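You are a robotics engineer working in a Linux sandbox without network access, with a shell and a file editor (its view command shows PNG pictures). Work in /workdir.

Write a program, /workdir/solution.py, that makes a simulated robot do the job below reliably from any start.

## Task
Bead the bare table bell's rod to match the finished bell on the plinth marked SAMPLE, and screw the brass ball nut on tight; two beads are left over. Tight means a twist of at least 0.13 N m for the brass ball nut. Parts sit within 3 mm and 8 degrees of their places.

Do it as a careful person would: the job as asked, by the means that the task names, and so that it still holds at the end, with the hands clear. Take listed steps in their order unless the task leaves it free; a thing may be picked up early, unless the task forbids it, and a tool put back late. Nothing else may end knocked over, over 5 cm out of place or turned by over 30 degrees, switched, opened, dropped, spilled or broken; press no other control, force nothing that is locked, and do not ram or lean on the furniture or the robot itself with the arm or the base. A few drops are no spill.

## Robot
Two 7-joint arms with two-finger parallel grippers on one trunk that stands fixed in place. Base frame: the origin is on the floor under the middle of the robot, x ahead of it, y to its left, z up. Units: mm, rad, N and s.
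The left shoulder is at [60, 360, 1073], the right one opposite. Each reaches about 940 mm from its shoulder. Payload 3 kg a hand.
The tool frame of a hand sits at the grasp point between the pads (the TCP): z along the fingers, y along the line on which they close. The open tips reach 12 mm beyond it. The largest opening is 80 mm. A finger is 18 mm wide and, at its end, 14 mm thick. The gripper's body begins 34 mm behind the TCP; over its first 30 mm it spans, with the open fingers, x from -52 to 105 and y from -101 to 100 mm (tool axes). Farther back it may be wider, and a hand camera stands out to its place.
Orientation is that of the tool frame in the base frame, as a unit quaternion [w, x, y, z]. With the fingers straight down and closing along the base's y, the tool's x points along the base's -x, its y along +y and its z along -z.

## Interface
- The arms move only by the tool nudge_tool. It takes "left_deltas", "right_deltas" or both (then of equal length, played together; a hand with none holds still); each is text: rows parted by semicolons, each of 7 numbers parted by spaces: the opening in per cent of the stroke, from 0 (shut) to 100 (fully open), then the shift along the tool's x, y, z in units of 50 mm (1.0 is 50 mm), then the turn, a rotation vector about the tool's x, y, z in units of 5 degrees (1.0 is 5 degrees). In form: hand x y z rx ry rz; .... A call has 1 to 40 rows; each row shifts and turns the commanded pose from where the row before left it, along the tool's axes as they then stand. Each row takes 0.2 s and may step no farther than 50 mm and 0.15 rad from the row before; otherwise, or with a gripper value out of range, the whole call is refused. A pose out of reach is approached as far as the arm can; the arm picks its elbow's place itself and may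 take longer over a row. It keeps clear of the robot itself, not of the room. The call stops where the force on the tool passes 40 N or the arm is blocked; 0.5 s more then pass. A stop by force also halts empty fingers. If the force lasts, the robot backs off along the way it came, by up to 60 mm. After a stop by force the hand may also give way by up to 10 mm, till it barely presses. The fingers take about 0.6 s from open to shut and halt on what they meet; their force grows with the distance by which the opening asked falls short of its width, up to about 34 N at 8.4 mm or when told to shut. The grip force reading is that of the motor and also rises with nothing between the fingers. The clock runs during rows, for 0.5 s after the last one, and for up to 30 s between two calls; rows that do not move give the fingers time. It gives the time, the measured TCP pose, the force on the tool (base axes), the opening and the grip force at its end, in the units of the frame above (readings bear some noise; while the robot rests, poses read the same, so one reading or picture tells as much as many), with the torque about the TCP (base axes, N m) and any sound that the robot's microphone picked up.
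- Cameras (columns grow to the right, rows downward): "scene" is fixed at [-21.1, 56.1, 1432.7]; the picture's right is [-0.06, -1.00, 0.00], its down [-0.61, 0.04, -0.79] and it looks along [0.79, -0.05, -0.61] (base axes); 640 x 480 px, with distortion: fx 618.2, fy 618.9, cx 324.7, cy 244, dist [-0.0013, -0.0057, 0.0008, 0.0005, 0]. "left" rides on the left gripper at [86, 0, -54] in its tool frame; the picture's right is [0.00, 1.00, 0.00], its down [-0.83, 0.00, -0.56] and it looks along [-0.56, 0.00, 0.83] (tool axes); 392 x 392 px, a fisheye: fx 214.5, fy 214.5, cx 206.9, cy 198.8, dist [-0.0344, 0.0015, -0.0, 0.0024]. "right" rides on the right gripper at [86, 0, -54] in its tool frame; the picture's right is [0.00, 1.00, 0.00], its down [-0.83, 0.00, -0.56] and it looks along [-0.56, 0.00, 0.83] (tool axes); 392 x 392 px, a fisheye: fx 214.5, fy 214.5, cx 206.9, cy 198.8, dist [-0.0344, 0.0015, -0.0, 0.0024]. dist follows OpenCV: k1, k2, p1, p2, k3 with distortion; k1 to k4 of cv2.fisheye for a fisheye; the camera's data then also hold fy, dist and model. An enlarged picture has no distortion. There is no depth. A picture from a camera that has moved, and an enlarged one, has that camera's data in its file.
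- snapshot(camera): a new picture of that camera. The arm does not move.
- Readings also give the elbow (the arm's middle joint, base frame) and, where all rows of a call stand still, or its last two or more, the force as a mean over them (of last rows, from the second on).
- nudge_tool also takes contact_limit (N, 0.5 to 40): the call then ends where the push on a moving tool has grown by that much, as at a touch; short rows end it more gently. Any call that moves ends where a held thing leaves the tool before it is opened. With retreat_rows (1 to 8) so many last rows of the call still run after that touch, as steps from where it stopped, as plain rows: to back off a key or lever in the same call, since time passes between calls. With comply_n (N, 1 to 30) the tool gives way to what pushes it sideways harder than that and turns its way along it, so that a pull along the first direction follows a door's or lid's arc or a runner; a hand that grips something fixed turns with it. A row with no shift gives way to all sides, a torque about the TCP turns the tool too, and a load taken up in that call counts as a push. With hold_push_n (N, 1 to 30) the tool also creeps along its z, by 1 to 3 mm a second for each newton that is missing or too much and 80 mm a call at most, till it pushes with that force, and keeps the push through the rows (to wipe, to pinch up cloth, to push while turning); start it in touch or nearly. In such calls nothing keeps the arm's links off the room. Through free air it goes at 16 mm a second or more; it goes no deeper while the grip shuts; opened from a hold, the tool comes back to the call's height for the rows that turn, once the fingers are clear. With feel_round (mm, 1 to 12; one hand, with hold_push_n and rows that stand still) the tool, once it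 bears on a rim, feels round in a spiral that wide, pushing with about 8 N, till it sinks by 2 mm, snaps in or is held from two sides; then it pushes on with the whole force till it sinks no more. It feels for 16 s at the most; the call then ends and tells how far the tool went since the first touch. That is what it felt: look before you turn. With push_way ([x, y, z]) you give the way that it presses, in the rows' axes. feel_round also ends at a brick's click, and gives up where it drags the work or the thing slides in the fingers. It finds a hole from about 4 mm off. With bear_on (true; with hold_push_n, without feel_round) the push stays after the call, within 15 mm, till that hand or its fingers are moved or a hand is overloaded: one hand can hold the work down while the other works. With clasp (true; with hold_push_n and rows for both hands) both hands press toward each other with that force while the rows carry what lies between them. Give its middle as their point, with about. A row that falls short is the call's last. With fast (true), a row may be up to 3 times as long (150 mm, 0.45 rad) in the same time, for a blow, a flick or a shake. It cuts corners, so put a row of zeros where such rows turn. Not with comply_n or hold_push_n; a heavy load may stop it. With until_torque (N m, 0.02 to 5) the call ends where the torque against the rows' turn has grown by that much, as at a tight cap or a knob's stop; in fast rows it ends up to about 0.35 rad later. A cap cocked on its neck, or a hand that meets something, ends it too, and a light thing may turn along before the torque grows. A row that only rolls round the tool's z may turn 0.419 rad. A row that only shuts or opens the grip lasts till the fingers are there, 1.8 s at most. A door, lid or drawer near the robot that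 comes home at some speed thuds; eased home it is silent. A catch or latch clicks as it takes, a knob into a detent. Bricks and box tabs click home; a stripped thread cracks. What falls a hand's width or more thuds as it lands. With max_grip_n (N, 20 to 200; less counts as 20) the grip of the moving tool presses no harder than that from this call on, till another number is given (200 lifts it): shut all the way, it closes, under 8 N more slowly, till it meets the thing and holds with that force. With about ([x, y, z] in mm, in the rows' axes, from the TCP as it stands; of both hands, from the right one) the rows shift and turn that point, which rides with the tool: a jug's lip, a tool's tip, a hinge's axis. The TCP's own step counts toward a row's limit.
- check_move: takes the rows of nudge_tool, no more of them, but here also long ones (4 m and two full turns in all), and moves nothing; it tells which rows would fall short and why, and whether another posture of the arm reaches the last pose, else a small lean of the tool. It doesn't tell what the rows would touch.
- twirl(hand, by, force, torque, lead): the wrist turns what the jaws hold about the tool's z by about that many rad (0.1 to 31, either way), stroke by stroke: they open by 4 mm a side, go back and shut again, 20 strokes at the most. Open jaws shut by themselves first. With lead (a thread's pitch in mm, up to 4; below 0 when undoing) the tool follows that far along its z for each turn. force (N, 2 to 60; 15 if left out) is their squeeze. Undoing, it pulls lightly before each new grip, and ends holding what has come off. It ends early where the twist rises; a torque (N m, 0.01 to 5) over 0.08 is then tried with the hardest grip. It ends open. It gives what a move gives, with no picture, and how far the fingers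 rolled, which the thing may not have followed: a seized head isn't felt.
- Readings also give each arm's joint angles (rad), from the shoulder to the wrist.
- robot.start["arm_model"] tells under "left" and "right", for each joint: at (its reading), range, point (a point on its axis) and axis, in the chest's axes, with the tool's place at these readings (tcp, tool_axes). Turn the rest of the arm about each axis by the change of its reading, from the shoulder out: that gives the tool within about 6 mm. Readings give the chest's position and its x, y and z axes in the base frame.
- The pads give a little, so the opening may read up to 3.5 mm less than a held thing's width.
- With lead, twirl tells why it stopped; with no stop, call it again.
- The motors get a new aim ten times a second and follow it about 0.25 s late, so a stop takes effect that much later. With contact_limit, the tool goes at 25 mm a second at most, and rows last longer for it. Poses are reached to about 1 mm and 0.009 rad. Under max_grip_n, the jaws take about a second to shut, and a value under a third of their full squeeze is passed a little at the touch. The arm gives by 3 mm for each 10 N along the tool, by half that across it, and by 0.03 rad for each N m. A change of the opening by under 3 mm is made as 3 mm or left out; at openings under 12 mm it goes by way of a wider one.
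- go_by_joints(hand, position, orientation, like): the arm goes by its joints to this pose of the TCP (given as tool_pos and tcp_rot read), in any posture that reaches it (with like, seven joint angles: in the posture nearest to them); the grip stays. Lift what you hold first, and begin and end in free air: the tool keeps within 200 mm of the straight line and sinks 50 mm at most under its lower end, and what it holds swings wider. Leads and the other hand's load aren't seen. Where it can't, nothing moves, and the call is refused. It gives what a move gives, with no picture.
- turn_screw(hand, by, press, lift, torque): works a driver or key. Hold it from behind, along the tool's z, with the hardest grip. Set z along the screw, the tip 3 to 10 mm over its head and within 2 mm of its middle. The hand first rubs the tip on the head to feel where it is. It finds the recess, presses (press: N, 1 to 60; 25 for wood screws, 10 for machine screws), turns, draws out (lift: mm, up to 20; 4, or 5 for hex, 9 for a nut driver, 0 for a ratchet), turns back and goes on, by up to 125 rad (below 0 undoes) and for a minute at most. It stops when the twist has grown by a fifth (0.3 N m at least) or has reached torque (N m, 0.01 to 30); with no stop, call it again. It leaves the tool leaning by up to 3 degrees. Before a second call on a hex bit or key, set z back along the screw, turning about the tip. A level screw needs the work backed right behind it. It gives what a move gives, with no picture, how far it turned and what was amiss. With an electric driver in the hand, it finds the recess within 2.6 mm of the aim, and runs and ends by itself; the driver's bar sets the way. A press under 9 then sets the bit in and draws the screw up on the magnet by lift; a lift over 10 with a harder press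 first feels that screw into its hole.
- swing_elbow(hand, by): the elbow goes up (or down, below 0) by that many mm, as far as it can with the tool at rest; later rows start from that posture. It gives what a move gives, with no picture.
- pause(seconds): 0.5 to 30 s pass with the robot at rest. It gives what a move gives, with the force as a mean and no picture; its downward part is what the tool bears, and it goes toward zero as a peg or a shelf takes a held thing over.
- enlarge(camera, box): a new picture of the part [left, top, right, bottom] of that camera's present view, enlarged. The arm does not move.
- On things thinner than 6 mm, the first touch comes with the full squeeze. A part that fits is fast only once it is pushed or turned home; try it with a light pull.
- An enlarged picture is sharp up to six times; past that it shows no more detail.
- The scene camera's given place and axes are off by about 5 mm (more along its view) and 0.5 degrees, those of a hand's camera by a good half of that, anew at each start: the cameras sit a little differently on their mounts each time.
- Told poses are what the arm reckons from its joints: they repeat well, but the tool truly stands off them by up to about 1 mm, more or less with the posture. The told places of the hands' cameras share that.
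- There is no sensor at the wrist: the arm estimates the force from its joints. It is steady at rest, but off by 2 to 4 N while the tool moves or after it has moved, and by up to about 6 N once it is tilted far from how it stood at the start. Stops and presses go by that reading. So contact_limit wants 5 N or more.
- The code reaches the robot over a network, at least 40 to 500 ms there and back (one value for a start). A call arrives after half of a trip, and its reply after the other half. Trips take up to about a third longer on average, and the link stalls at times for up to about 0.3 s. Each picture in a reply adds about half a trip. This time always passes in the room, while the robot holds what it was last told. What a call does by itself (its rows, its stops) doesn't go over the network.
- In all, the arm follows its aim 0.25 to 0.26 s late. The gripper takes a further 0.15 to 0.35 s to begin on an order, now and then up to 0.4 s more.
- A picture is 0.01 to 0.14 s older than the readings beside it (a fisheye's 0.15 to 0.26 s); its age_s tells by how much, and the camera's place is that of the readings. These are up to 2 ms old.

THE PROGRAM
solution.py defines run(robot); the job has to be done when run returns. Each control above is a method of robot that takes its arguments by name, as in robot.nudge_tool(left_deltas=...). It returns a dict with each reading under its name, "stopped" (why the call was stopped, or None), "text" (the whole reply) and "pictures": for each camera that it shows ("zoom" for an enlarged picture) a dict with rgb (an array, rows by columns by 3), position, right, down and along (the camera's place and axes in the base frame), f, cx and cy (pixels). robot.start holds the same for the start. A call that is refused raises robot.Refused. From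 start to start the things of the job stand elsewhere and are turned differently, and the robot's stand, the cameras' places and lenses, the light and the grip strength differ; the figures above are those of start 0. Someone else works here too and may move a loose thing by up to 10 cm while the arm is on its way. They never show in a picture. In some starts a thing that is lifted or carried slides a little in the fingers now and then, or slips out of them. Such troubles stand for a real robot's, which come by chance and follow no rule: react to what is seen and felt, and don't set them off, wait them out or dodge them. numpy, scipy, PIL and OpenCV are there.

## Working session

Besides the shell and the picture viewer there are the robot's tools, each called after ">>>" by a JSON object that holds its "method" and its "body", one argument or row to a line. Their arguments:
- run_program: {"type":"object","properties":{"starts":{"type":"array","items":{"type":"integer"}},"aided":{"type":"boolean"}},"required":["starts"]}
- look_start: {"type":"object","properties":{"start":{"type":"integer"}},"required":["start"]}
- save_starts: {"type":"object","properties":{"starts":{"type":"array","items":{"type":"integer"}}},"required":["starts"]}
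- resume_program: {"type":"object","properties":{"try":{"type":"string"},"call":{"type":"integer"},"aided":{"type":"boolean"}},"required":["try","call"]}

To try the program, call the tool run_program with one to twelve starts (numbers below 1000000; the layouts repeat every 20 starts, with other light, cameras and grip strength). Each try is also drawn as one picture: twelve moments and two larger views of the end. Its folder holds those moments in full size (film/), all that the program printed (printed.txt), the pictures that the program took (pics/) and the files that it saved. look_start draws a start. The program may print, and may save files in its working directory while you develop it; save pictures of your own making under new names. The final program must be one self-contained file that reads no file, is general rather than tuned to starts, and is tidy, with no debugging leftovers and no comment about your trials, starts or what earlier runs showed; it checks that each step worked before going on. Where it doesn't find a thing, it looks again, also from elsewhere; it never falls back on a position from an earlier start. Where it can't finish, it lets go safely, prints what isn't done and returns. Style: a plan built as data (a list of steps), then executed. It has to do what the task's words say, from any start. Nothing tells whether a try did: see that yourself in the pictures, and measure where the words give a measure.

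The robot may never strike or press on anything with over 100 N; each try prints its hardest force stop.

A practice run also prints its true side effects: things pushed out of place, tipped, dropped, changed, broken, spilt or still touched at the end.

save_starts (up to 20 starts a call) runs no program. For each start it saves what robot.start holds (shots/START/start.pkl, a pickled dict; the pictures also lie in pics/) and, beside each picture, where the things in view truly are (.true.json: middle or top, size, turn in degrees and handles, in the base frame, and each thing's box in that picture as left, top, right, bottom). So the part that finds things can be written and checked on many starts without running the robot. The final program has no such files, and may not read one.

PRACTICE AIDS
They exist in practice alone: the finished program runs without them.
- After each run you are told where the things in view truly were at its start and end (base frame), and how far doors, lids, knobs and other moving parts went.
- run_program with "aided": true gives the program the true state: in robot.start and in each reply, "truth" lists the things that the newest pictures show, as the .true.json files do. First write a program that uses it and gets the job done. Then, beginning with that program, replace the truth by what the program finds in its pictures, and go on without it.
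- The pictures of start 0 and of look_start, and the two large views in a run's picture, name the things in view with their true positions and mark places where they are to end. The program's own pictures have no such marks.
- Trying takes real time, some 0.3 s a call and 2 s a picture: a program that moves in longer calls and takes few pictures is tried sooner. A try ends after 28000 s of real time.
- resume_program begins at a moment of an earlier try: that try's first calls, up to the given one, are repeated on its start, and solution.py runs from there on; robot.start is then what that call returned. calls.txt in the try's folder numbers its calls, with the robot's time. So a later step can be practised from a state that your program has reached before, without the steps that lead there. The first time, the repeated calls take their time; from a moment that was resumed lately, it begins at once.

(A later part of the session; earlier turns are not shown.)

```bash
cd /workdir && ls && wc -l src/*.py && cat src/a_core.py src/b_view.py
```

```text
base.py
build.py
dev
dl.py
lg.sh
lib.py
mont.py
mounts.pkl
ortho.py
pics
runs
shots
solution.py
src
st1.py
st2.py
st3.py
start0
t_c2.py
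t_cal.py
t_col.py
t_fin.py
t_kin.py
t_kin2.py
t_kin3.py
t_kin4.py
t_p.py
t_rod.py
truth.py
v
  253 src/a_core.py
  119 src/b_view.py
  218 src/c_parts.py
  252 src/d_scene.py
   89 src/e_poses.py
  454 src/f_job.py
 1385 total
"""Bead the bare table bell like the sample and screw its ball nut on tight.

Units are mm, degrees, N and N m; places are in the robot's base frame.
"""
from collections import namedtuple
from dataclasses import dataclass, field
from functools import cache, cached_property
from itertools import accumulate, dropwhile, groupby, pairwise, permutations, product

import cv2
import numpy as np
from scipy.optimize import least_squares
from scipy.spatial.transform import Rotation

# ---------------------------------------------------------------- geometry

UP = np.array([0.0, 0.0, 1.0])
Pose = namedtuple("Pose", "pos yaw tilt", defaults=(0.0,))


class Trouble(Exception):
    """A step could not be done."""


def unit(v):
    return v / np.maximum(np.linalg.norm(v, axis=-1, keepdims=True), 1e-9)


def at(place, z):
    """The point above or below a place, at height z."""
    return np.array([place[0], place[1], z], float)


def at_height(pose, z):
    """The pose above or below this one, at height z."""
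    return pose._replace(pos=at(pose.pos, z))


def apart(a, b):
    """Horizontal distance between two places."""
    return float(np.hypot(a[0] - b[0], a[1] - b[1]))


def heading(yaw):
    return np.array([np.cos(np.radians(yaw)), np.sin(np.radians(yaw)), 0.0])


def bearing(v):
    return float(np.degrees(np.arctan2(v[1], v[0])))


def wrap(angle):
    return (angle + 180.0) % 360.0 - 180.0


def between(a, b):
    """Angle between two unit vectors."""
    return float(np.degrees(np.arccos(np.clip(a @ b, -1, 1))))


def basis(axis):
    """A rotation matrix whose third column is the axis."""
    x = unit(np.cross([0.0, 1.0, 0.0] if abs(axis[1]) < 0.9 else [1.0, 0.0, 0.0], axis))
    return np.column_stack([x, np.cross(axis, x), axis])


def attitude(yaw, tilt=0.0):
    """Tool orientation: fingers down, the camera looking toward yaw; a tilt above 0 lifts the camera."""
    ahead, cos, sin = heading(yaw), np.cos(np.radians(tilt)), np.sin(np.radians(tilt))
    return np.column_stack([sin * UP - cos * ahead, heading(yaw + 90.0), -sin * ahead - cos * UP])


def grid(centre, reach, pitch):
    steps = np.arange(-reach, reach + pitch / 2, pitch)
    return centre + np.stack(np.meshgrid(steps, steps, [0.0], indexing="ij"), axis=-1).reshape(-1, 3)


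def lattice(xs, ys, zs, pitch):
    axes = [np.linspace(low, high, int(np.ceil(abs(high - low) / pitch)) + 1) for low, high in (xs, ys, zs)]
    return np.stack(np.meshgrid(*axes), axis=-1).reshape(-1, 3)


def ramp(x, zero, one):
    """0 at zero, 1 at one, linear in between."""
    return np.clip((x - zero) / (one - zero), 0.0, 1.0)


def bell_curve(x, width):
    return np.exp(-0.5 * (x / width) ** 2)


# ---------------------------------------------------------------- hands

STROKE = 80.0
FINGER_TIP = 12.0
LOOKOUT = 975.0  # at this height a hand passes over everything on the table
SHOULDER = {"left": (60.0, 360.0), "right": (60.0, -360.0)}
WRIST_MIDDLE = {"left": -45.0, "right": 45.0}  # yaw, from the arm's bearing, halfway between the wrist's stops
WRIST_PLAY = 152.0
CAMERA_PLACE = np.array([86.0, 0.0, -54.0])
CAMERA_AXES = Rotation.from_euler("YZ", [-34.26, 90.0], degrees=True).as_matrix()


class Link:
    """The robot and its latest readings."""

    def __init__(self, robot):
        self.robot = robot
        self.reply = robot.start

    def call(self, control, **arguments):
        self.reply = getattr(self.robot, control)(**arguments)
        return self.reply


class Hand:
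    """One arm with its gripper and camera."""

    def __init__(self, link, side):
        self.link, self.side = link, side
        self.opening = STROKE
        self.bias = np.zeros(3)  # from the arm's readings to the finer pose that comes with a picture
        self.yaw = 0.0
        self.moved = False
        self.lens = link.robot.start["pictures"][side]
        self.mount = np.zeros(6)  # the camera's true shift (mm) and turn (rad) from its told place
        self.aimed = False
        self.casts = []
        self.held = None  # the part in the fingers, in the tool's frame
        self.taken = None  # the pose in which it was taken
        self.blocked = []  # poses that the fingers did not get down to

    def read(self, name):
        return np.array(self.link.reply[f"{self.side}_{name}"], float)

    @property
    def pos(self):
        return self.read("tool_pos") + self.bias

    @property
    def rot(self):
        return Rotation.from_quat(np.roll(self.read("tcp_rot"), -1)).as_matrix()

    @property
    def width(self):
        return float(self.read("width"))

    @property
    def pose(self):
        rot = self.rot
        yaw = self.yaw + wrap(bearing(rot[:, 1]) - 90.0 - self.yaw)
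        return Pose(self.pos, yaw, float(np.degrees(np.arctan2(rot[2, 0], -rot[2, 2]))))

    def span(self, place):
        return apart(place, SHOULDER[self.side])

    def middle_yaw(self, place):
        return bearing(np.subtract(place[:2], SHOULDER[self.side])) + WRIST_MIDDLE[self.side]

    def wrist_yaw(self, place, yaw):
        """The yaw as the wrist can take it at that place, or None."""
        middle = self.middle_yaw(place)
        return middle + wrap(yaw - middle) if abs(wrap(yaw - middle)) <= WRIST_PLAY else None

    def rows(self, poses, step, turn):
        """Rows that lead from the measured pose through the poses."""
        rows, start, pos, rot = [], self.pose, self.pos, self.rot
        for goal in poses:
            way = np.subtract(goal.pos, start.pos)
            angle = np.hypot(goal.yaw - start.yaw, goal.tilt - start.tilt)
            count = int(max(1, np.ceil(np.linalg.norm(way) / step), np.ceil(angle / turn)))
            for share in np.arange(1, count + 1) / count:
                new_pos = start.pos + share * way
                new_rot = attitude(start.yaw + share * (goal.yaw - start.yaw),
                                   start.tilt + share * (goal.tilt - start.tilt))
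                twist = Rotation.from_matrix(rot.T @ new_rot).as_rotvec(degrees=True)
                rows.append([*(rot.T @ (new_pos - pos)), *twist])
                pos, rot = new_pos, new_rot
            start = goal
        return rows

    def deltas(self, rows):
        """Rows of shifts (mm) and turns (degrees) as the robot takes them."""
        grip = 100.0 * self.opening / STROKE
        scaled = np.array(rows, float) / [50, 50, 50, 5, 5, 5]
        return {f"{self.side}_deltas": "; ".join(" ".join(f"{v:.5f}" for v in (grip, *row)) for row in scaled)}

    def nudge(self, rows, turn=0.0, **options):
        """Play rows that change the yaw by turn; returns why they were stopped, or None."""
        for first in range(0, len(rows), 40):
            if stopped := self.link.call("nudge_tool", **self.deltas(rows[first:first + 40]), **options)["stopped"]:
                break
        self.moved = True
        self.yaw += turn / 2
        self.yaw = self.pose.yaw
        return stopped

    def reaches(self, *poses):
        rows = self.rows(poses, 100.0, 25.0)
        return len(rows) <= 40 and "fall short" not in self.link.robot.check_move(**self.deltas(rows))["text"]

    def move(self, *poses, touch=None, step=40.0):
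        """Go through the poses, with touch only until the push grows by that much; returns a stop's reason."""
        options = {"contact_limit": touch} if touch else {}
        return self.nudge(self.rows(poses, step, 7.0), poses[-1].yaw - self.yaw, **options)

    def go(self, *poses, **options):
        """Move, where a stop means trouble."""
        if stopped := self.move(*poses, **options):
            raise Trouble(f"the {self.side} hand was stopped: {stopped}")

    def rise(self):
        pose = self.pose
        if pose.pos[2] < LOOKOUT - 5.0:
            self.go(at_height(pose, LOOKOUT), step=25.0)

    def travel(self, pose):
        """Go up, over everything, and to a pose that is as high."""
        self.rise()
        if not self.reaches(pose):
            raise Trouble(f"the {self.side} hand cannot reach {pose.pos.round()}")
        self.go(pose)

    def settle(self, pose, within=0.3):
        """Work off the last fraction of a millimetre."""
        for _ in range(5):
            if apart(self.pos, pose.pos) <= within and abs(self.pos[2] - pose.pos[2]) <= 0.7:
                break
            self.go(pose)

    def grip(self, opening):
        self.opening = float(np.clip(opening, 0.0, STROKE))
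        self.nudge([[0.0] * 6])

    def picture(self, point, radius):
        """An enlarged picture of what lies within radius of the point."""
        rot, lens = self.rot, self.lens
        x, y, z = (rot @ CAMERA_AXES).T @ (point - self.pos - rot @ CAMERA_PLACE)
        off = np.arctan2(np.hypot(x, y), z)
        off *= 1.0 + sum(k * off ** (2 * i + 2) for i, k in enumerate(lens["dist"]))
        middle = np.array([lens["cx"], lens["cy"]]) + lens["f"] * off * unit(np.array([x, y]))
        size = len(lens["rgb"])
        half = int(np.clip(lens["f"] * np.arctan2(radius, np.linalg.norm([x, y, z])), size / 12 + 1, size / 4))
        u, v = np.clip(middle, half, size - half).astype(int).tolist()
        return self.enlarge([u - half, v - half, u + half, v + half])

    def enlarge(self, box):
        if self.moved:
            self.link.call("pause", seconds=0.8)
            self.moved = False
        view = View(self.link.robot.enlarge(camera=self.side, box=box)["pictures"]["zoom"], self)
        self.bias = view.tool_pos - self.read("tool_pos")
        return view


# ---------------------------------------------------------------- pictures

WOOD_HUE = 34.0
WOOD_BRIGHTNESS = [0.0, 0.40, 0.60, 0.75, 0.85, 0.93, 1.0]
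WOOD_SATURATION = [0.55, 0.53, 0.47, 0.41, 0.32, 0.20, 0.10]
HUES = {"red": (-14, 15, 0.45), "teal": (152, 198, 0.33), "blue": (204, 250, 0.25), "purple": (262, 325, 0.25)}


def wood_gains(rgb):
    """The channel gains that give the picture's wood its usual colour, as a list that is empty without wood."""
    image = rgb[::4, ::4].astype(np.float32) / 255.0
    hue, saturation, _ = np.moveaxis(cv2.cvtColor(image, cv2.COLOR_RGB2HSV), -1, 0)
    level = image.mean(axis=-1)
    wood = (hue > 20) & (hue < 48) & (saturation > 0.32) & (saturation < 0.7) & (level > 0.25) & (level < 0.7)
    if wood.mean() < 0.15:
        return []
    usual = 1.0 - np.outer(np.interp(level[wood], WOOD_BRIGHTNESS, WOOD_SATURATION), [0.0, 1.0 - WOOD_HUE / 60, 1.0])
    gains = np.percentile(usual * image[wood][:, :1] / image[wood], 60, axis=0)
    return [gains / gains.min()]


class View:
    """An enlarged picture from a hand's camera."""

    def __init__(self, picture, hand):
        self.rgb = picture["rgb"]
        self.f, self.middle = picture["f"], np.array([picture["cx"], picture["cy"]], float)
        self.told_place = np.array(picture["position"], float)
        self.told_axes = np.column_stack([picture[k] for k in ("right", "down", "along")]).astype(float)
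        self.tool_rot = self.told_axes @ CAMERA_AXES.T
        self.tool_pos = self.told_place - self.tool_rot @ CAMERA_PLACE
        self.remount(hand.mount)
        hand.casts += wood_gains(self.rgb)
        self.gains = np.median(hand.casts, axis=0) if hand.casts else np.ones(3)

    def remount(self, mount):
        self.place = self.told_place + self.told_axes @ mount[:3]
        self.axes = self.told_axes @ Rotation.from_rotvec(mount[3:]).as_matrix()

    def pixels(self, points):
        local = (points - self.place) @ self.axes
        return local[..., :2] / np.maximum(local[..., 2:], 1e-3) * self.f + self.middle

    def shows(self, points, margin=0.0):
        uv = self.pixels(points)
        return ((uv >= margin) & (uv <= len(self.rgb) - 1 - margin)).all(axis=-1)

    def sample(self, image, points):
        """The image's values where the points appear."""
        uv = np.clip(self.pixels(points), -9, 2 * len(self.rgb)).astype(np.float32).reshape(-1, 2)
        table = np.concatenate([uv, np.zeros((256 - len(uv) % 256, 2), np.float32)]).reshape(-1, 256, 2)
        values = cv2.remap(image, table, None, cv2.INTER_LINEAR, borderMode=cv2.BORDER_REPLICATE)
        return values.reshape(-1, *image.shape[2:])[:len(uv)].reshape(points.shape[:-1] + image.shape[2:])

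    def across(self, points):
        """Two unit vectors square to the line of sight at each point."""
        sight = unit(points - self.place)
        side = unit(np.cross(self.axes[:, 1], sight))
        return side, np.cross(sight, side)

    @cached_property
    def smooth(self):
        return cv2.GaussianBlur(np.minimum(self.rgb * self.gains / 255.0, 1.0).astype(np.float32), (0, 0), 0.9)

    @cached_property
    def tones(self):
        """Log brightness and two tints: things differ in these more than shadows do."""
        r, g, b = np.moveaxis(self.smooth, -1, 0)
        level = (r + g + b) / 3 + 0.08
        return np.dstack([0.6 * np.log(level), 1.2 * (r - g) / level, 1.2 * (g - b) / level])

    @cached_property
    def colours(self):
        """For each colour's name, how far each pixel has it, from 0 to 1."""
        hue, saturation, _ = np.moveaxis(cv2.cvtColor(self.smooth, cv2.COLOR_RGB2HSV), -1, 0)
        hue = (hue + 30.0) % 360.0 - 30.0
        level = self.smooth.mean(axis=-1)

        def hues(low, high):
            return ramp(hue, low - 4, low + 2) * ramp(hue, high + 4, high - 2)

        rich = saturation / np.interp(level, WOOD_BRIGHTNESS, WOOD_SATURATION)
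        lit = ramp(level, 0.04, 0.08)
        maps = {name: hues(low, high) * ramp(saturation, least - 0.1, least + 0.05) * lit
                for name, (low, high, least) in HUES.items()}
        maps["gold"] = hues(28, 60) * ramp(rich, 1.22, 1.42) * lit
        maps["white"] = ramp(rich, 0.78, 0.58) * ramp(level, 0.16, 0.28) * (1 - hues(80, 330) * ramp(saturation, 0.1, 0.2))
        maps["felt"] = hues(76, 148) * ramp(saturation, 0.1, 0.18) * ramp(saturation, 0.6, 0.5)
        maps["wood"] = hues(24, 66) * ramp(rich, 0.55, 0.75) * ramp(rich, 1.42, 1.22)
        return {name: image.astype(np.float32) for name, image in maps.items()}

    def ring(self, colour, points, radius, count=12):
        """The mean of a colour on a ring round each point."""
        side, down = self.across(points)
        turns = np.linspace(0, 2 * np.pi, count, endpoint=False)
        ring = points[:, None] + radius * (np.cos(turns)[:, None] * side[:, None] + np.sin(turns)[:, None] * down[:, None])
        return self.sample(self.colours[colour], ring).mean(axis=1)

    def spot(self, kind, points):
        """How much each point looks like the middle of such a part: its colour inside and not around."""
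        inside = self.ring(kind.colour, points, 0.5 * kind.radius, 8) + self.ring(kind.colour, points, 0.75 * kind.radius)
        return inside / 2 - self.ring(kind.colour, points, 1.25 * kind.radius, 16)

    def edges(self, points, normals, reach):
        """For each point, the offset along its normal of the best edge within reach, and that edge's strength."""
        pixel = np.linalg.norm(points[0] - self.place) / self.f
        pitch = max(0.7 * pixel, reach / 16)
        offsets = np.arange(-int(reach / pitch) - 3, int(reach / pitch) + 4) * pitch
        tones = self.sample(self.tones, points[:, None] + offsets[:, None] * normals[:, None])
        steps = np.linalg.norm(tones[:, 4:] + tones[:, 3:-1] - tones[:, 1:-3] - tones[:, :-4], axis=-1) / 2
        offsets, rows = offsets[2:-2], np.arange(len(points))
        peaks = (steps[:, 1:-1] >= steps[:, :-2]) & (steps[:, 1:-1] >= steps[:, 2:])
        best = 1 + np.argmax(peaks * np.sqrt(steps[:, 1:-1]) * bell_curve(offsets[1:-1], 0.8 * reach), axis=1)
        before, top, after = (steps[rows, best + k] for k in (-1, 0, 1))
        shift = np.clip(0.5 * (after - before) / np.maximum(2 * top - before - after, 1e-6), -1, 1)
        strength = ramp(top, 0.015, 0.12) * peaks[rows, best - 1] * self.shows(points, 2)
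        return offsets[best] + shift * pitch, strength
```

```bash
cd /workdir && cat src/c_parts.py src/e_poses.py
```

```text
# ---------------------------------------------------------------- the parts and how they lie

TABLE = 760.0
HOLE = 3.2


@dataclass(frozen=True, eq=False)
class Kind:
    """A turned part: its profile as (radius, height) about its middle, and the ends that have a hole."""
    name: str
    colour: str
    profile: tuple
    ends: tuple = (-1, 1)
    reversible: bool = True

    @cached_property
    def radius(self):
        return max(r for r, _ in self.profile)

    @cached_property
    def foot(self):
        return -self.profile[0][1]

    @cached_property
    def height(self):
        return self.profile[-1][1] + self.foot

    @cached_property
    def skin(self):
        return np.concatenate([circle(r, z, 36) for r, z in self.profile])

    def end(self, side):
        return self.profile[0 if side < 0 else -1][1]

    def depth(self, axis):
        """How far it reaches below its middle with its axis so."""
        return max(r * np.hypot(axis[0], axis[1]) - z * axis[2] for r, z in self.profile)


def circle(radius, z, count):
    turns = np.linspace(0, 2 * np.pi, count, endpoint=False)
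    return np.column_stack([radius * np.cos(turns), radius * np.sin(turns), np.full(count, z)])


def ball(radius, low, high):
    angles = np.linspace(np.arcsin(low / radius), np.arcsin(high / radius), 13)
    return tuple(zip(radius * np.cos(angles), radius * np.sin(angles)))


FACETED = ((5.9, -10.0), (10.3, -3.6), (10.3, 3.6), (5.9, 10.0))
COLLAR = Kind("brass collar", "gold", ((11.0, -5.0), (11.0, 1.0), (5.5, 5.0)), reversible=False)
RED = Kind("red bead", "red", ball(13.0, -11.0, 11.0))
WHITE = Kind("white disc", "white", ((8.7, -5.0), (10.05, -2.5), (10.5, 0.0), (10.05, 2.5), (8.7, 5.0)))
TEAL = Kind("teal bead", "teal", FACETED)
PURPLE = Kind("purple bead", "purple", FACETED)
YELLOW = Kind("yellow bead", "gold", ball(9.5, -7.5, 7.5))
BLUE = Kind("blue bead", "blue", ball(9.5, -7.5, 7.5))
NUT = Kind("ball nut", "gold", ball(11.0, -9.0, 11.0), ends=(-1,), reversible=False)
BEADS = (COLLAR, RED, WHITE, WHITE, TEAL, PURPLE, YELLOW, BLUE)
THREADED = len(BEADS) - 2
KINDS = (*dict.fromkeys(BEADS), NUT)


@dataclass
class Part:
    """A part as seen: where its middle is, where its axis points and how well that fits the pictures."""
    kind: Kind
    centre: np.ndarray
    axis: np.ndarray = field(default_factory=UP.copy)
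    score: float = 0.0

    def place(self, points):
        return self.centre + points @ basis(self.axis).T

    def outline(self, view, count=48):
        """Evenly spaced points on the outline that the view has of the part."""
        skin = self.place(self.kind.skin)
        uv = view.pixels(skin).astype(np.float32)
        hull = cv2.convexHull(uv, returnPoints=False)[:, 0]
        hull = np.append(hull, hull[0])
        run = np.append(0.0, np.cumsum(np.linalg.norm(np.diff(uv[hull], axis=0), axis=1)))
        marks = np.linspace(0, run[-1], count, endpoint=False)
        return np.column_stack([np.interp(marks, run, skin[hull, k]) for k in range(3)])

    def open_end(self, view):
        """The end whose hole the view looks into and how squarely, or None."""
        for side in self.kind.ends:
            facing = side * self.axis @ unit(view.place - self.centre - self.kind.end(side) * self.axis)
            if facing > 0.2:
                return side, facing
        return None


def outward(loop, view):
    """Normals of a closed curve, square to the line of sight."""
    normals = unit(np.cross(loop - view.place, np.roll(loop, -1, axis=0) - np.roll(loop, 1, axis=0)))
    return normals * np.sign(np.sum(normals * (loop - loop.mean(axis=0))))


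def solve(blocks, spreads):
    """Robust least squares over blocks of (rows, values, weights); spreads keep each unknown near zero."""
    rows, values, weights = (np.concatenate(column) for column in zip(*blocks))
    trust = weights
    for scale in (0.8, 0.4, 0.25, 0.2):
        normal = rows.T @ (rows * trust[:, None]) / 0.5 ** 2 + np.diag(1.0 / np.square(spreads))
        answer = np.linalg.solve(normal, rows.T @ (trust * values) / 0.5 ** 2)
        trust = weights / (1 + ((rows @ answer - values) / scale) ** 2)
    return answer


def refine(part, views, reaches, turning=True, spread=(5.0, 5.0, 5.0), hidden=None):
    """Move the part till its outline and its hole's rim lie on the views' edges; scores the result."""
    centre, axis = part.centre, part.axis
    for reach in reaches:
        part = Part(part.kind, centre, axis)
        frame, blocks, labels = basis(axis), [], []
        for number, view in enumerate(views):
            loops = [(part.outline(view), 1.0)]
            if end := part.open_end(view):
                loops.append((part.place(circle(HOLE, part.kind.end(end[0]), 16)), 0.5 * end[1]))
            for curve, (loop, weight) in enumerate(loops):
                normals = outward(loop, view)
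                offsets, strength = view.edges(loop, normals, reach)
                seen = np.ones(len(loop)) if hidden is None else 1.0 - hidden(loop, view)
                rows = np.zeros((len(loop), 7 + 2 * len(views)))
                rows[:, :3] = normals
                rows[:, 3:5] = np.cross(loop - centre, normals) @ frame[:, :2]
                rows[:, 5 + curve] = 1.0
                rows[:, 7 + 2 * number:9 + 2 * number] = normals @ np.column_stack(view.across(centre))
                blocks.append((rows, offsets, weight * strength * seen))
                labels.append((curve, strength, seen))
        slack = 0.15 if len(views) > 1 else 1e-3
        step = solve(blocks, [*spread, *[0.3 if turning else 1e-5] * 2, 0.05, 0.15, *[slack] * (2 * len(views))])
        centre, axis = centre + step[:3], Rotation.from_rotvec(frame[:, :2] @ step[3:5]).apply(axis)
    agreeing = [(strength * bell_curve(rows @ step - offsets, 0.25))[seen > 0]
                for (rows, offsets, _), (curve, strength, seen) in zip(blocks, labels) if curve == 0]
    part = Part(part.kind, centre, axis)
    part.edge = float(np.concatenate(agreeing).mean())
    part.hole = hole_evidence(part, views)
    part.score = part.edge + part.hole
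    return part


def darkness(view, middles, frame):
    """How much darker than their surroundings holes at these places are, from -1 to 1."""
    light = [view.sample(view.tones, middles[:, None] + circle(r, 0.0, 12) @ frame.T)[..., 0] for r in (1.9, 4.6)]
    return np.clip(np.median(light[1] - light[0], axis=-1) / 0.2, -1, 1)


def hole_evidence(part, views):
    """Above 0 where the views show the holes that they should, below 0 where these are missing."""
    total = 0.0
    for view in views:
        if end := part.open_end(view):
            middle = part.centre + part.kind.end(end[0]) * part.axis
            total += min(1.0, 1.6 * end[1]) * (darkness(view, middle[None], basis(part.axis))[0] - 0.3)
    return 0.4 * total / len(views)


def spot_near(kind, views, guess, reach, rises=(0.0,)):
    """The likeliest middle of such a part near the guess, so much above or below it, and its score."""
    points = np.concatenate([grid(guess + rise * UP, reach, 1.2) for rise in rises])
    scores = np.mean([view.spot(kind, points) * view.shows(points, 8) for view in views], axis=0)
    best = np.argmax(scores - 0.1 * np.linalg.norm(points - guess, axis=1) / reach)
    close = (scores > 0.9 * scores[best]) & (np.linalg.norm(points - points[best], axis=1) < 6)
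    return (points[close].mean(axis=0) if close.any() else guess), float(scores[best])


def directions(count):
    """Unit vectors spread evenly from straight up to straight down."""
    z = np.linspace(1, -1, count)
    turns = 2.39996 * np.arange(count)
    return np.column_stack([np.sqrt(1 - z * z) * np.cos(turns), np.sqrt(1 - z * z) * np.sin(turns), z])


def fit(kind, views, centre):
    """The pose of such a part near centre that suits the views best."""
    axes = directions(80)[:44 if kind.reversible else None]
    tries = sorted((refine(Part(kind, centre, axis), views, (2.0, 1.2)) for axis in axes), key=lambda p: -p.score)
    seeds = tries[:5] + [Part(kind, centre)]
    part = max((refine(seed, views, (1.5, 1.0, 0.8, 0.8)) for seed in seeds), key=lambda p: p.score)
    if kind.reversible and part.axis[2] < 0:
        part.axis = -part.axis
    return part


# ---------------------------------------------------------------- where the hands' cameras really sit

def pad_edges(view, side):
    """Two edges of an open finger's black pad, each as points and its direction, in the base frame."""
    run = np.linspace(0.0, 1.0, 10)[:, None]
    lines = (([9.0, 49.0, -4.0], [0.0, 0.0, 11.0]), ([-7.0, 47.0, -6.0], [14.0, 0.0, 0.0]))
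    return [(view.tool_pos + (np.multiply(first, [1, side, 1]) + run * way) @ view.tool_rot.T, view.tool_rot @ way)
            for first, way in lines]


def camera_shift(views):
    """The camera's shift from its told place, found by the open fingers' pads; views are one for each finger."""
    edges = []
    for side, view in zip((-1, 1), views):
        for points, way in pad_edges(view, side):
            normals = unit(np.cross(points - view.place, way))
            edges.append((view, points, normals * np.sign(side * normals[0] @ view.tool_rot[:, 1])))
    steps = np.arange(-10.0, 10.1, 0.8)
    shifts = np.stack(np.meshgrid(steps, steps, steps), axis=-1).reshape(-1, 1, 3)
    contrast = [np.median(view.sample(view.tones, points + 0.9 * normals - shifts)[..., 0]
                          - view.sample(view.tones, points - 0.9 * normals - shifts)[..., 0], axis=1)
                for view, points, normals in edges]
    fits = np.minimum(contrast, 0.2).sum(axis=0)
    shift = shifts[np.argmax(fits - 1e-3 * np.linalg.norm(shifts[:, 0], axis=1)), 0]
    for reach in (1.5, 0.6, 0.4):
        blocks = [(normals, *view.edges(points - shift, normals, reach)) for view, points, normals in edges]
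        shift = shift - solve(blocks, [5.0] * 3)
    if min(np.median(block[2]) for block in blocks) < 0.5 or max(np.median(abs(block[1])) for block in blocks) > 0.2:
        return None
    return views[0].told_axes.T @ shift


# ---------------------------------------------------------------- choosing poses

UPRIGHT = 10.0  # a part that leans less than this is standing
TILTS = (-20, 45)
RIGHT_REACH = 770.0
Grasp = namedtuple("Grasp", "merit pose opening")


def yaws(hand, place, pitch):
    return hand.middle_yaw(place) + np.arange(-150.0, 151.0, pitch)


def comfort(gap):
    """What a gap round the fingers is worth."""
    return np.interp(gap, [-10.0, 0.0, 1.0, 3.0, 6.0], [-40.0, -4.0, 4.0, 8.0, 10.0])


def grasps(hand, part, ground):
    """Ways to take the part, best first. The fingers close square to its axis, so that a tilt can stand it up."""
    lean, width = between(part.axis, UP), 2 * part.kind.radius
    if lean < UPRIGHT:
        ways = [(yaw, 0.0, 0.0) for yaw in yaws(hand, part.centre, 7.5)]
    else:
        ways = [(yaw, tilt, tilt - side * lean) for side in (1, -1) for tilt in range(TILTS[0], TILTS[1] + 1, 5)
                if (yaw := hand.wrist_yaw(part.centre, bearing(side * part.axis))) is not None]

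    def grasp(yaw, tilt, upright_tilt, depth, aside, gap):
        pose = Pose(part.centre - attitude(yaw, tilt) @ [aside, 0.0, depth], yaw, tilt)
        merit = comfort(ground.room(pose, fingers(width, width + 2 * gap))) + 0.3 * gap - 0.3 * depth - 0.24 * aside ** 2
        merit -= 0.15 * abs(upright_tilt - np.clip(upright_tilt, *TILTS)) + 0.02 * np.hypot(tilt, upright_tilt)
        merit -= sum(6.0 * bell_curve(np.linalg.norm([*(pose.pos - other.pos), wrap(2 * (yaw - other.yaw)) / 15,
                                                     (tilt - other.tilt) / 5]), 2.0) for other in hand.blocked)
        return Grasp(merit - 0.002 * abs(yaw - hand.yaw), pose, width + 2 * gap)

    choices = list(product((3.0, 4.5, 6.0, 7.5, 8.5), (0.0, -2.5, 2.5, -5.0, 5.0), (5.0, 3.0)))
    found = [max((grasp(*way, *choice) for choice in choices), key=lambda option: option.merit) for way in ways]
    found = [(option.merit + min(room, 30.0) / 8, option) for option in found if (room := ground.room(option.pose)) > 4.0]
    return [option for _, option in sorted(found, key=lambda pair: -pair[0])]


def settings(hand, ground, board):
    """Poses that stand the held part on a free spot of the board, best first."""
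    held = hand.held
    tilt = float(np.clip(np.degrees(np.arctan2(held.axis[0], -held.axis[2])), *TILTS))
    lowest = max(held.kind.depth(attitude(0.0, tilt) @ held.axis) - (attitude(0.0, tilt) @ held.centre)[2] + 0.5,
                 1.5 - (fingers(0.0, 0.0) @ attitude(0.0, tilt)[2]).min())
    found = []
    for spot in grid(at(board.mean(axis=0), BOARD_TOP), 90.0, 10.0):
        free = min(ground.gap(spot[None] + 2.0 * UP), cv2.pointPolygonTest(board, spot[:2].tolist(), True) + 10.0, 45.0)
        if free > 25.0 and apart(spot, SHOULDER["right"]) < RIGHT_REACH - 20.0:
            for yaw in yaws(hand, spot, 30.0)[1:-1]:
                pose = Pose(at(spot - attitude(yaw, tilt) @ held.centre, BOARD_TOP + lowest), yaw, tilt)
                room = min(ground.room(pose) / 2, ground.room(pose, fingers(hand.width, hand.width + 12.0)), 15.0)
                if room > 3.0:
                    found.append((free + room - 0.02 * abs(yaw - hand.yaw) - 0.02 * hand.span(spot), pose))
    return [pose for _, pose in sorted(found, key=lambda pair: -pair[0])]


def free_arc(ground, place, turns):
    """The longest run of these yaws through which a hand can turn at that place."""
    free = [ground.room(Pose(place, yaw)) > 3.0 for yaw in turns]
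    runs = [[yaw for yaw, _ in run] for clear, run in groupby(zip(turns, free), key=lambda pair: pair[1]) if clear]
    if not runs or len(arc := max(runs, key=len)) < 4:
        raise Trouble("there is no room to turn the nut")
    return arc[0], arc[-1]


def side_grips(ground, foot):
    """Ways for the left hand to hold the bell from the side, best first: the poses from on high to the grip."""
    found = []
    for way, (height, tilt) in product(np.arange(-135.0, 1.0, 7.5), ((47.5, 78.0), (51.0, 77.0))):
        grip, before = (Pose(foot + height * UP - back * heading(way), way + 180.0, tilt) for back in (4.0, 25.0))
        low = BODY[(grip.pos + BODY @ attitude(grip.yaw, tilt).T)[:, 2] < BOARD_TOP + CLUTTER + 2.0]
        room = min(*(ground.room(pose, low[np.hypot(low[:, 1], low[:, 2]) > 65.0]) for pose in (grip, before)),
                   *(ground.room(pose, fingers(STROKE, STROKE)) for pose in (grip, before)), 12.0)
        for yaw in (grip.yaw, grip.yaw - 360.0):
            poses = [pose._replace(yaw=yaw) for pose in (at_height(before, LOOKOUT + 40.0), before, grip)]
            found.append((room - 0.6 * (height - 47.5) - 0.03 * abs(way + 75.0), poses))
    return [poses for _, poses in sorted(found, key=lambda pair: -pair[0])]


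def first_in_reach(hand, options, poses, what):
    """The first of the options whose poses the hand reaches."""
    for option in options[:60]:
        if hand.reaches(*poses(option)):
            return option
    raise Trouble(f"the {hand.side} hand has no way to {what}")
```

```bash
cd /workdir && cat src/d_scene.py
```

```text
def camera_mount(views, kind, guess, shift):
    """The camera's shift and turn, found by views of one part from all round, or None; the pads have fixed the shift."""
    pads = CAMERA_AXES.T @ ([2.0, 0.0, -3.0] - CAMERA_PLACE)
    parts = [fit(kind, [view], spot_near(kind, [view], guess, 18.0)[0]) for view in views]
    seen = [view.pixels(part.centre) for view, part in zip(views, parts)]

    def mount(turn):
        return np.concatenate([shift - np.cross(turn, pads), turn])

    def misses(unknown):
        turn, centre = np.split(unknown, 2)
        for view in views:
            view.remount(mount(turn))
        return np.concatenate([(view.pixels(centre) - uv) * np.linalg.norm(centre - view.place) / view.f
                               for view, uv in zip(views, seen)] + [20.0 * turn])

    best = least_squares(misses, np.concatenate([np.zeros(3), guess]))
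    if min(part.edge for part in parts) < 0.4 or abs(best.fun).max() > 0.5:
        return None
    return mount(best.x[:3])


# ---------------------------------------------------------------- what stands on the table

FIELD = (np.array([580.0, 0.0, 0.0]), 440.0)  # middle and half side of the square that is searched
BOARD_TOP = TABLE + 8.0
BOARD_SIDE = 165.0
PLINTH_TOP = TABLE + 26.0
BELL = ((38.0, 0.0), (37.0, 3.0), (32.5, 10.0), (28.0, 17.0), (25.3, 28.0), (23.3, 42.0), (20.0, 49.0), (12.0, 54.0))
BELL_HEIGHT = 56.0
BEADED_BELL = BELL + tuple((13.0, z) for z in np.linspace(BELL_HEIGHT, 164.0, 13))
ROD_TIP = TABLE + 151.0


def covers(profile, foot, points, view, margin):
    """Whether the view shows a turned body that stands at foot where the points appear."""
    sight, offset = view.place - points, points - foot
    return np.any([np.linalg.norm(offset[..., :2] + sight[..., :2] / sight[..., 2:] * (z - offset[..., 2:]), axis=-1)
                   < radius + margin for radius, z in profile], axis=0)


def coloured(views, colour, points):
    """Those of the points at which some view has that colour."""
    found = [view.shows(points) & (view.sample(cv2.blur(view.colours[colour], (11, 11)), points) > 0.3) for view in views]
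    return points[np.any(found, axis=0)]


def peaks(points, scores, least, spacing):
    """The best points with their scores, best first, no two nearer than spacing."""
    found = []
    while len(points) and scores.max() >= least:
        best = np.argmax(scores)
        found.append((points[best], float(scores[best])))
        others = np.linalg.norm((points - points[best])[:, :2], axis=1) > spacing
        points, scores = points[others], scores[others]
    return found


def bell_scores(views, feet):
    """How well a bell on each of these places suits the views that show it."""
    inside = feet[:, None] + np.concatenate([circle(34.0, 2.0, 16), circle(19.0, 42.0, 8)])
    around = feet[:, None] + np.concatenate([circle(42.0, 0.0, 24), circle(28.0, 42.0, 12)])
    total, count = np.zeros((2, len(feet)))
    for view in views:
        gold, shown = view.colours["gold"], view.shows(inside).all(axis=1)
        beside = ~covers(BELL, feet[:, None], around, view, 2.0)
        total += shown * (view.sample(gold, inside).mean(axis=1) - (view.sample(gold, around) * beside).sum(axis=1)
                          / beside.sum(axis=1))
        count += shown
    return total / np.maximum(count, 1)


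def bell_peaks(views, middle, reach):
    """Places near the middle, and at its height, where a bell may stand, with their scores."""
    feet = coloured(views, "gold", grid(middle + 25.0 * UP, reach, 4.0)) - 25.0 * UP
    found = []
    for foot, _ in peaks(feet, bell_scores(views, feet), 0.35, 60.0):
        near = grid(foot, 4.0, 1.0)
        scores = bell_scores(views, near)
        found.append((near[scores >= scores.max() - 0.01].mean(axis=0), float(scores.max())))
    return found


def find_bells(views):
    """The feet of the bell on the table and of the one on the plinth, or None."""
    low, high = (bell_peaks(views, at(FIELD[0], z), FIELD[1]) for z in (TABLE, PLINTH_TOP))
    pairs = [(a[1] + b[1], a[0], b[0]) for a in low for b in high if apart(a[0], b[0]) > 75.0]
    return max(pairs, key=lambda pair: pair[0])[1:] if pairs else None


def find_board(views):
    """The felt board's corners, or None."""
    cells = grid(at(FIELD[0], BOARD_TOP), FIELD[1], 1.5)
    cells = cells.reshape(2 * (round(np.sqrt(len(cells))),) + (3,))
    shown = [view.shows(cells) for view in views]
    felt = sum(view.sample(view.colours["felt"], cells) * seen for view, seen in zip(views, shown))
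    mask = (felt > 0.45 * np.maximum(sum(shown), 1)).astype(np.uint8)
    count, labels, sizes, _ = cv2.connectedComponentsWithStats(cv2.morphologyEx(mask, cv2.MORPH_OPEN, np.ones((5, 5))))
    if count < 2:
        return None
    largest = labels == 1 + np.argmax(sizes[1:, cv2.CC_STAT_AREA])
    middle, sides, turn = cv2.minAreaRect(cells[largest][:, :2].astype(np.float32))
    return cv2.boxPoints((middle, (BOARD_SIDE, BOARD_SIDE), turn)) if abs(np.subtract(sides, 158.0)).max() < 12.0 else None


@dataclass(eq=False)
class Sighting:
    """A place where a part of one of these kinds seems to lie."""
    kinds: list
    place: np.ndarray
    score: float = 1.0


def sight_parts(views, bells):
    """Whatever looks like a loose part in the views, likeliest first."""
    sightings = []
    for colour in dict.fromkeys(kind.colour for kind in KINDS):
        kinds = [kind for kind in KINDS if kind.colour == colour]
        points = np.concatenate([coloured(views, colour, grid(at(FIELD[0], z), FIELD[1], 2.5))
                                 for z in TABLE + np.array([6.0, 11.0, 16.0, 22.0])])
        shown = np.array([view.shows(points, 12) & ~np.any([covers(BEADED_BELL, foot, points, view, 2.0) for foot in bells],
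                                                           axis=0) for view in views])
        scores = np.max([sum(view.spot(kind, points) * seen for view, seen in zip(views, shown)) for kind in kinds], axis=0)
        found = peaks(points, scores / (shown.sum(axis=0) + 0.5), 0.22, 17.0)
        sightings += [Sighting(kinds, place, score) for place, score in found[:2 + 2 * len(kinds)]]
    return sorted(sightings, key=lambda sighting: -sighting.score)


def find_rod(views, guess, bare):
    """The rod's tip, by the outline of so much of its length, or None."""
    rod = Part(Kind("rod", "white", ((2.45, -bare), (2.45, -1.0), (1.5, 0.0)), ends=()), at(guess, ROD_TIP))

    def covered(points, _):
        return points[:, 2] < ROD_TIP - bare + 0.5

    shifts, scores = np.concatenate([grid(rise * UP, 6.0, 0.3) for rise in np.linspace(-2.5, 1.5, 9)]), 0.0
    for view in views:
        loop = rod.outline(view)
        normals = outward(loop, view)[~covered(loop, view)]
        points = loop[~covered(loop, view)] + shifts[:, None]
        steps = np.linalg.norm(view.sample(view.tones, points + 0.3 * normals)
                               - view.sample(view.tones, points - 0.3 * normals), axis=-1)
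        scores = scores + (steps / (steps + 0.1)).mean(axis=1)
    rod.centre = rod.centre + shifts[np.argmax(scores)]
    rod = refine(rod, views, (0.6, 0.5), turning=False, spread=(1.0, 1.0, 1.0), hidden=covered)
    return rod.centre if rod.edge > 0.45 else None


def stacked(kinds, foot):
    """Such parts as they sit on the rod of a bell, from the bottom up."""
    bases = accumulate((kind.height for kind in kinds), initial=foot[2] + BELL_HEIGHT)
    return [Part(kind, at(foot, base + kind.foot)) for kind, base in zip(kinds, bases)]


def lower_limb(kind, z, view, foot):
    """The height on the rod in front of which the view has the lowest rim of a part whose middle is at z."""
    slope = (view.place[2] - z) / apart(view.place, foot)
    return z + min(height - slope * radius for radius, height in kind.profile)


def band(view, foot, colour, low, high):
    """How far the view has the colour in front of the rod between two heights."""
    points = lattice((0, 0), (-3.5, 3.5), (low, max(high, low + 1.0)), 1.0)
    points = at(foot, 0.0) + points[:, 1:2] * heading(bearing(view.place - foot) + 90.0) + points[:, 2:] * UP
    return float(view.sample(view.colours[colour], points).mean())


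def read_beads(views, foot):
    """The likeliest order of the beads under a finished bell's nut, and how well its least likely bead shows."""
    @cache
    def showing(kind, base, upper):
        spans = [(lower_limb(kind, base + kind.foot, view, foot),
                  lower_limb(upper, base + kind.height + upper.foot, view, foot)) for view in views]
        return np.mean([band(view, foot, kind.colour, *span) for view, span in zip(views, spans)])

    def showings(order):
        bases = accumulate((kind.height for kind in order), initial=foot[2] + BELL_HEIGHT)
        return list(map(showing, order, bases, (*order[1:], NUT)))

    best = max(dict.fromkeys(permutations(BEADS, THREADED)), key=lambda order: sum(showings(order)))
    return best, min(showings(best))


# ---------------------------------------------------------------- keeping the hands clear

CLUTTER = 24  # the height that counts for the unknown things near the parts
BODY = np.concatenate([lattice((-30, 30), (-101, 101), (-100, -34), 16.0),  # palm
                       lattice((-52, -27), (-15, 15), (-88, -46), 10.0),  # box under the palm
                       lattice((30, 95), (-13, 13), (-73, -48), 13.0),  # camera
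                       lattice((95, 112), (-13, 13), (-90, -60), 13.0),
                       *(circle(50.0, z, 18) for z in range(-110, -250, -20))])  # wrist


@cache
def fingers(shut, opened):
    """Points of the fingers and of the space that they sweep between two openings."""
    tip = lattice((-9, 9), (shut / 2, opened / 2 + 14), (-6, FINGER_TIP), 4.5)
    link = lattice((-10, 10), (opened / 2 + 2, opened / 2 + 14), (-34, -6), 7.0)
    link[:, 1] += 0.7 * (-6 - link[:, 2])
    return np.concatenate([points * [1, side, 1] for points in (tip, link) for side in (-1, 1)])


def bare_pixels(view, ignored):
    """Where the view shows table or felt, or one of the ignored parts."""
    pixel = (view.place[2] - TABLE) / view.f
    other = (view.colours["wood"] + view.colours["felt"] < 0.5).astype(np.uint8)
    for part in ignored:
        outline = np.round(view.pixels(part.outline(view))).astype(np.int32)
        cv2.fillConvexPoly(other, outline, 0)
        cv2.polylines(other, [outline], True, 0, round(3.0 / pixel))
    speck = 2 * round(2.0 / pixel) + 1
    return 1 - cv2.morphologyEx(other, cv2.MORPH_OPEN, cv2.getStructuringElement(cv2.MORPH_ELLIPSE, (speck, speck)))


class Ground:
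    """A map of heights round a place: table, board, bells and whatever else the views cannot see past."""

    def __init__(self, middle, reach, board, bells, views=(), ignored=()):
        self.pitch, self.corner = reach / 130, middle[:2] - reach
        cells = grid(at(middle, 0.0), reach, self.pitch).reshape(261, 261, 3)
        self.floor = np.full(cells.shape[:2], TABLE)
        cv2.fillConvexPoly(self.floor, np.round(16 * (board - self.corner)[:, ::-1] / self.pitch).astype(np.int32),
                           BOARD_TOP, shift=4)
        self.heights = self.floor.copy()
        bare = [bare_pixels(view, ignored) for view in views]
        for rise in range(2, CLUTTER, 4):
            points = cells + (self.floor + rise)[..., None] * UP
            shown = [view.shows(points) for view in views]
            empty = [seen & (view.sample(image, points) > 0) for view, image, seen in zip(views, bare, shown)]
            filled = np.any(shown, axis=0) & ~np.any(empty, axis=0)
            self.heights = np.where(filled, self.floor + rise + 2, self.heights)
        for foot in bells:
            distance = np.linalg.norm((cells - foot)[..., :2], axis=-1)
            for (radius, _), (_, z) in pairwise(BEADED_BELL):
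                self.heights = np.maximum(self.heights, (distance <= radius) * (foot[2] + z))
        self.levels = np.unique(self.heights)
        gaps = [cv2.distanceTransform((self.heights < level).astype(np.uint8), cv2.DIST_L2, 5) for level in self.levels]
        self.gaps = np.array([*gaps, np.full(cells.shape[:2], reach)]) * self.pitch

    def cell(self, points):
        return tuple(np.clip(np.round((points[..., :2] - self.corner) / self.pitch), 0, 260).astype(int).T)

    def gap(self, points):
        """The least distance sideways from the points to what stands as high as they; below 0 where they touch it."""
        gaps = self.gaps[np.searchsorted(self.levels, points[:, 2] - 1.0, "right"), *self.cell(points)]
        return float(gaps.min() - 10.0 * np.mean(gaps == 0))

    def room(self, pose, points=BODY):
        """The gap round these points of a hand in that pose."""
        return self.gap(pose.pos + points @ attitude(pose.yaw, pose.tilt).T)
```

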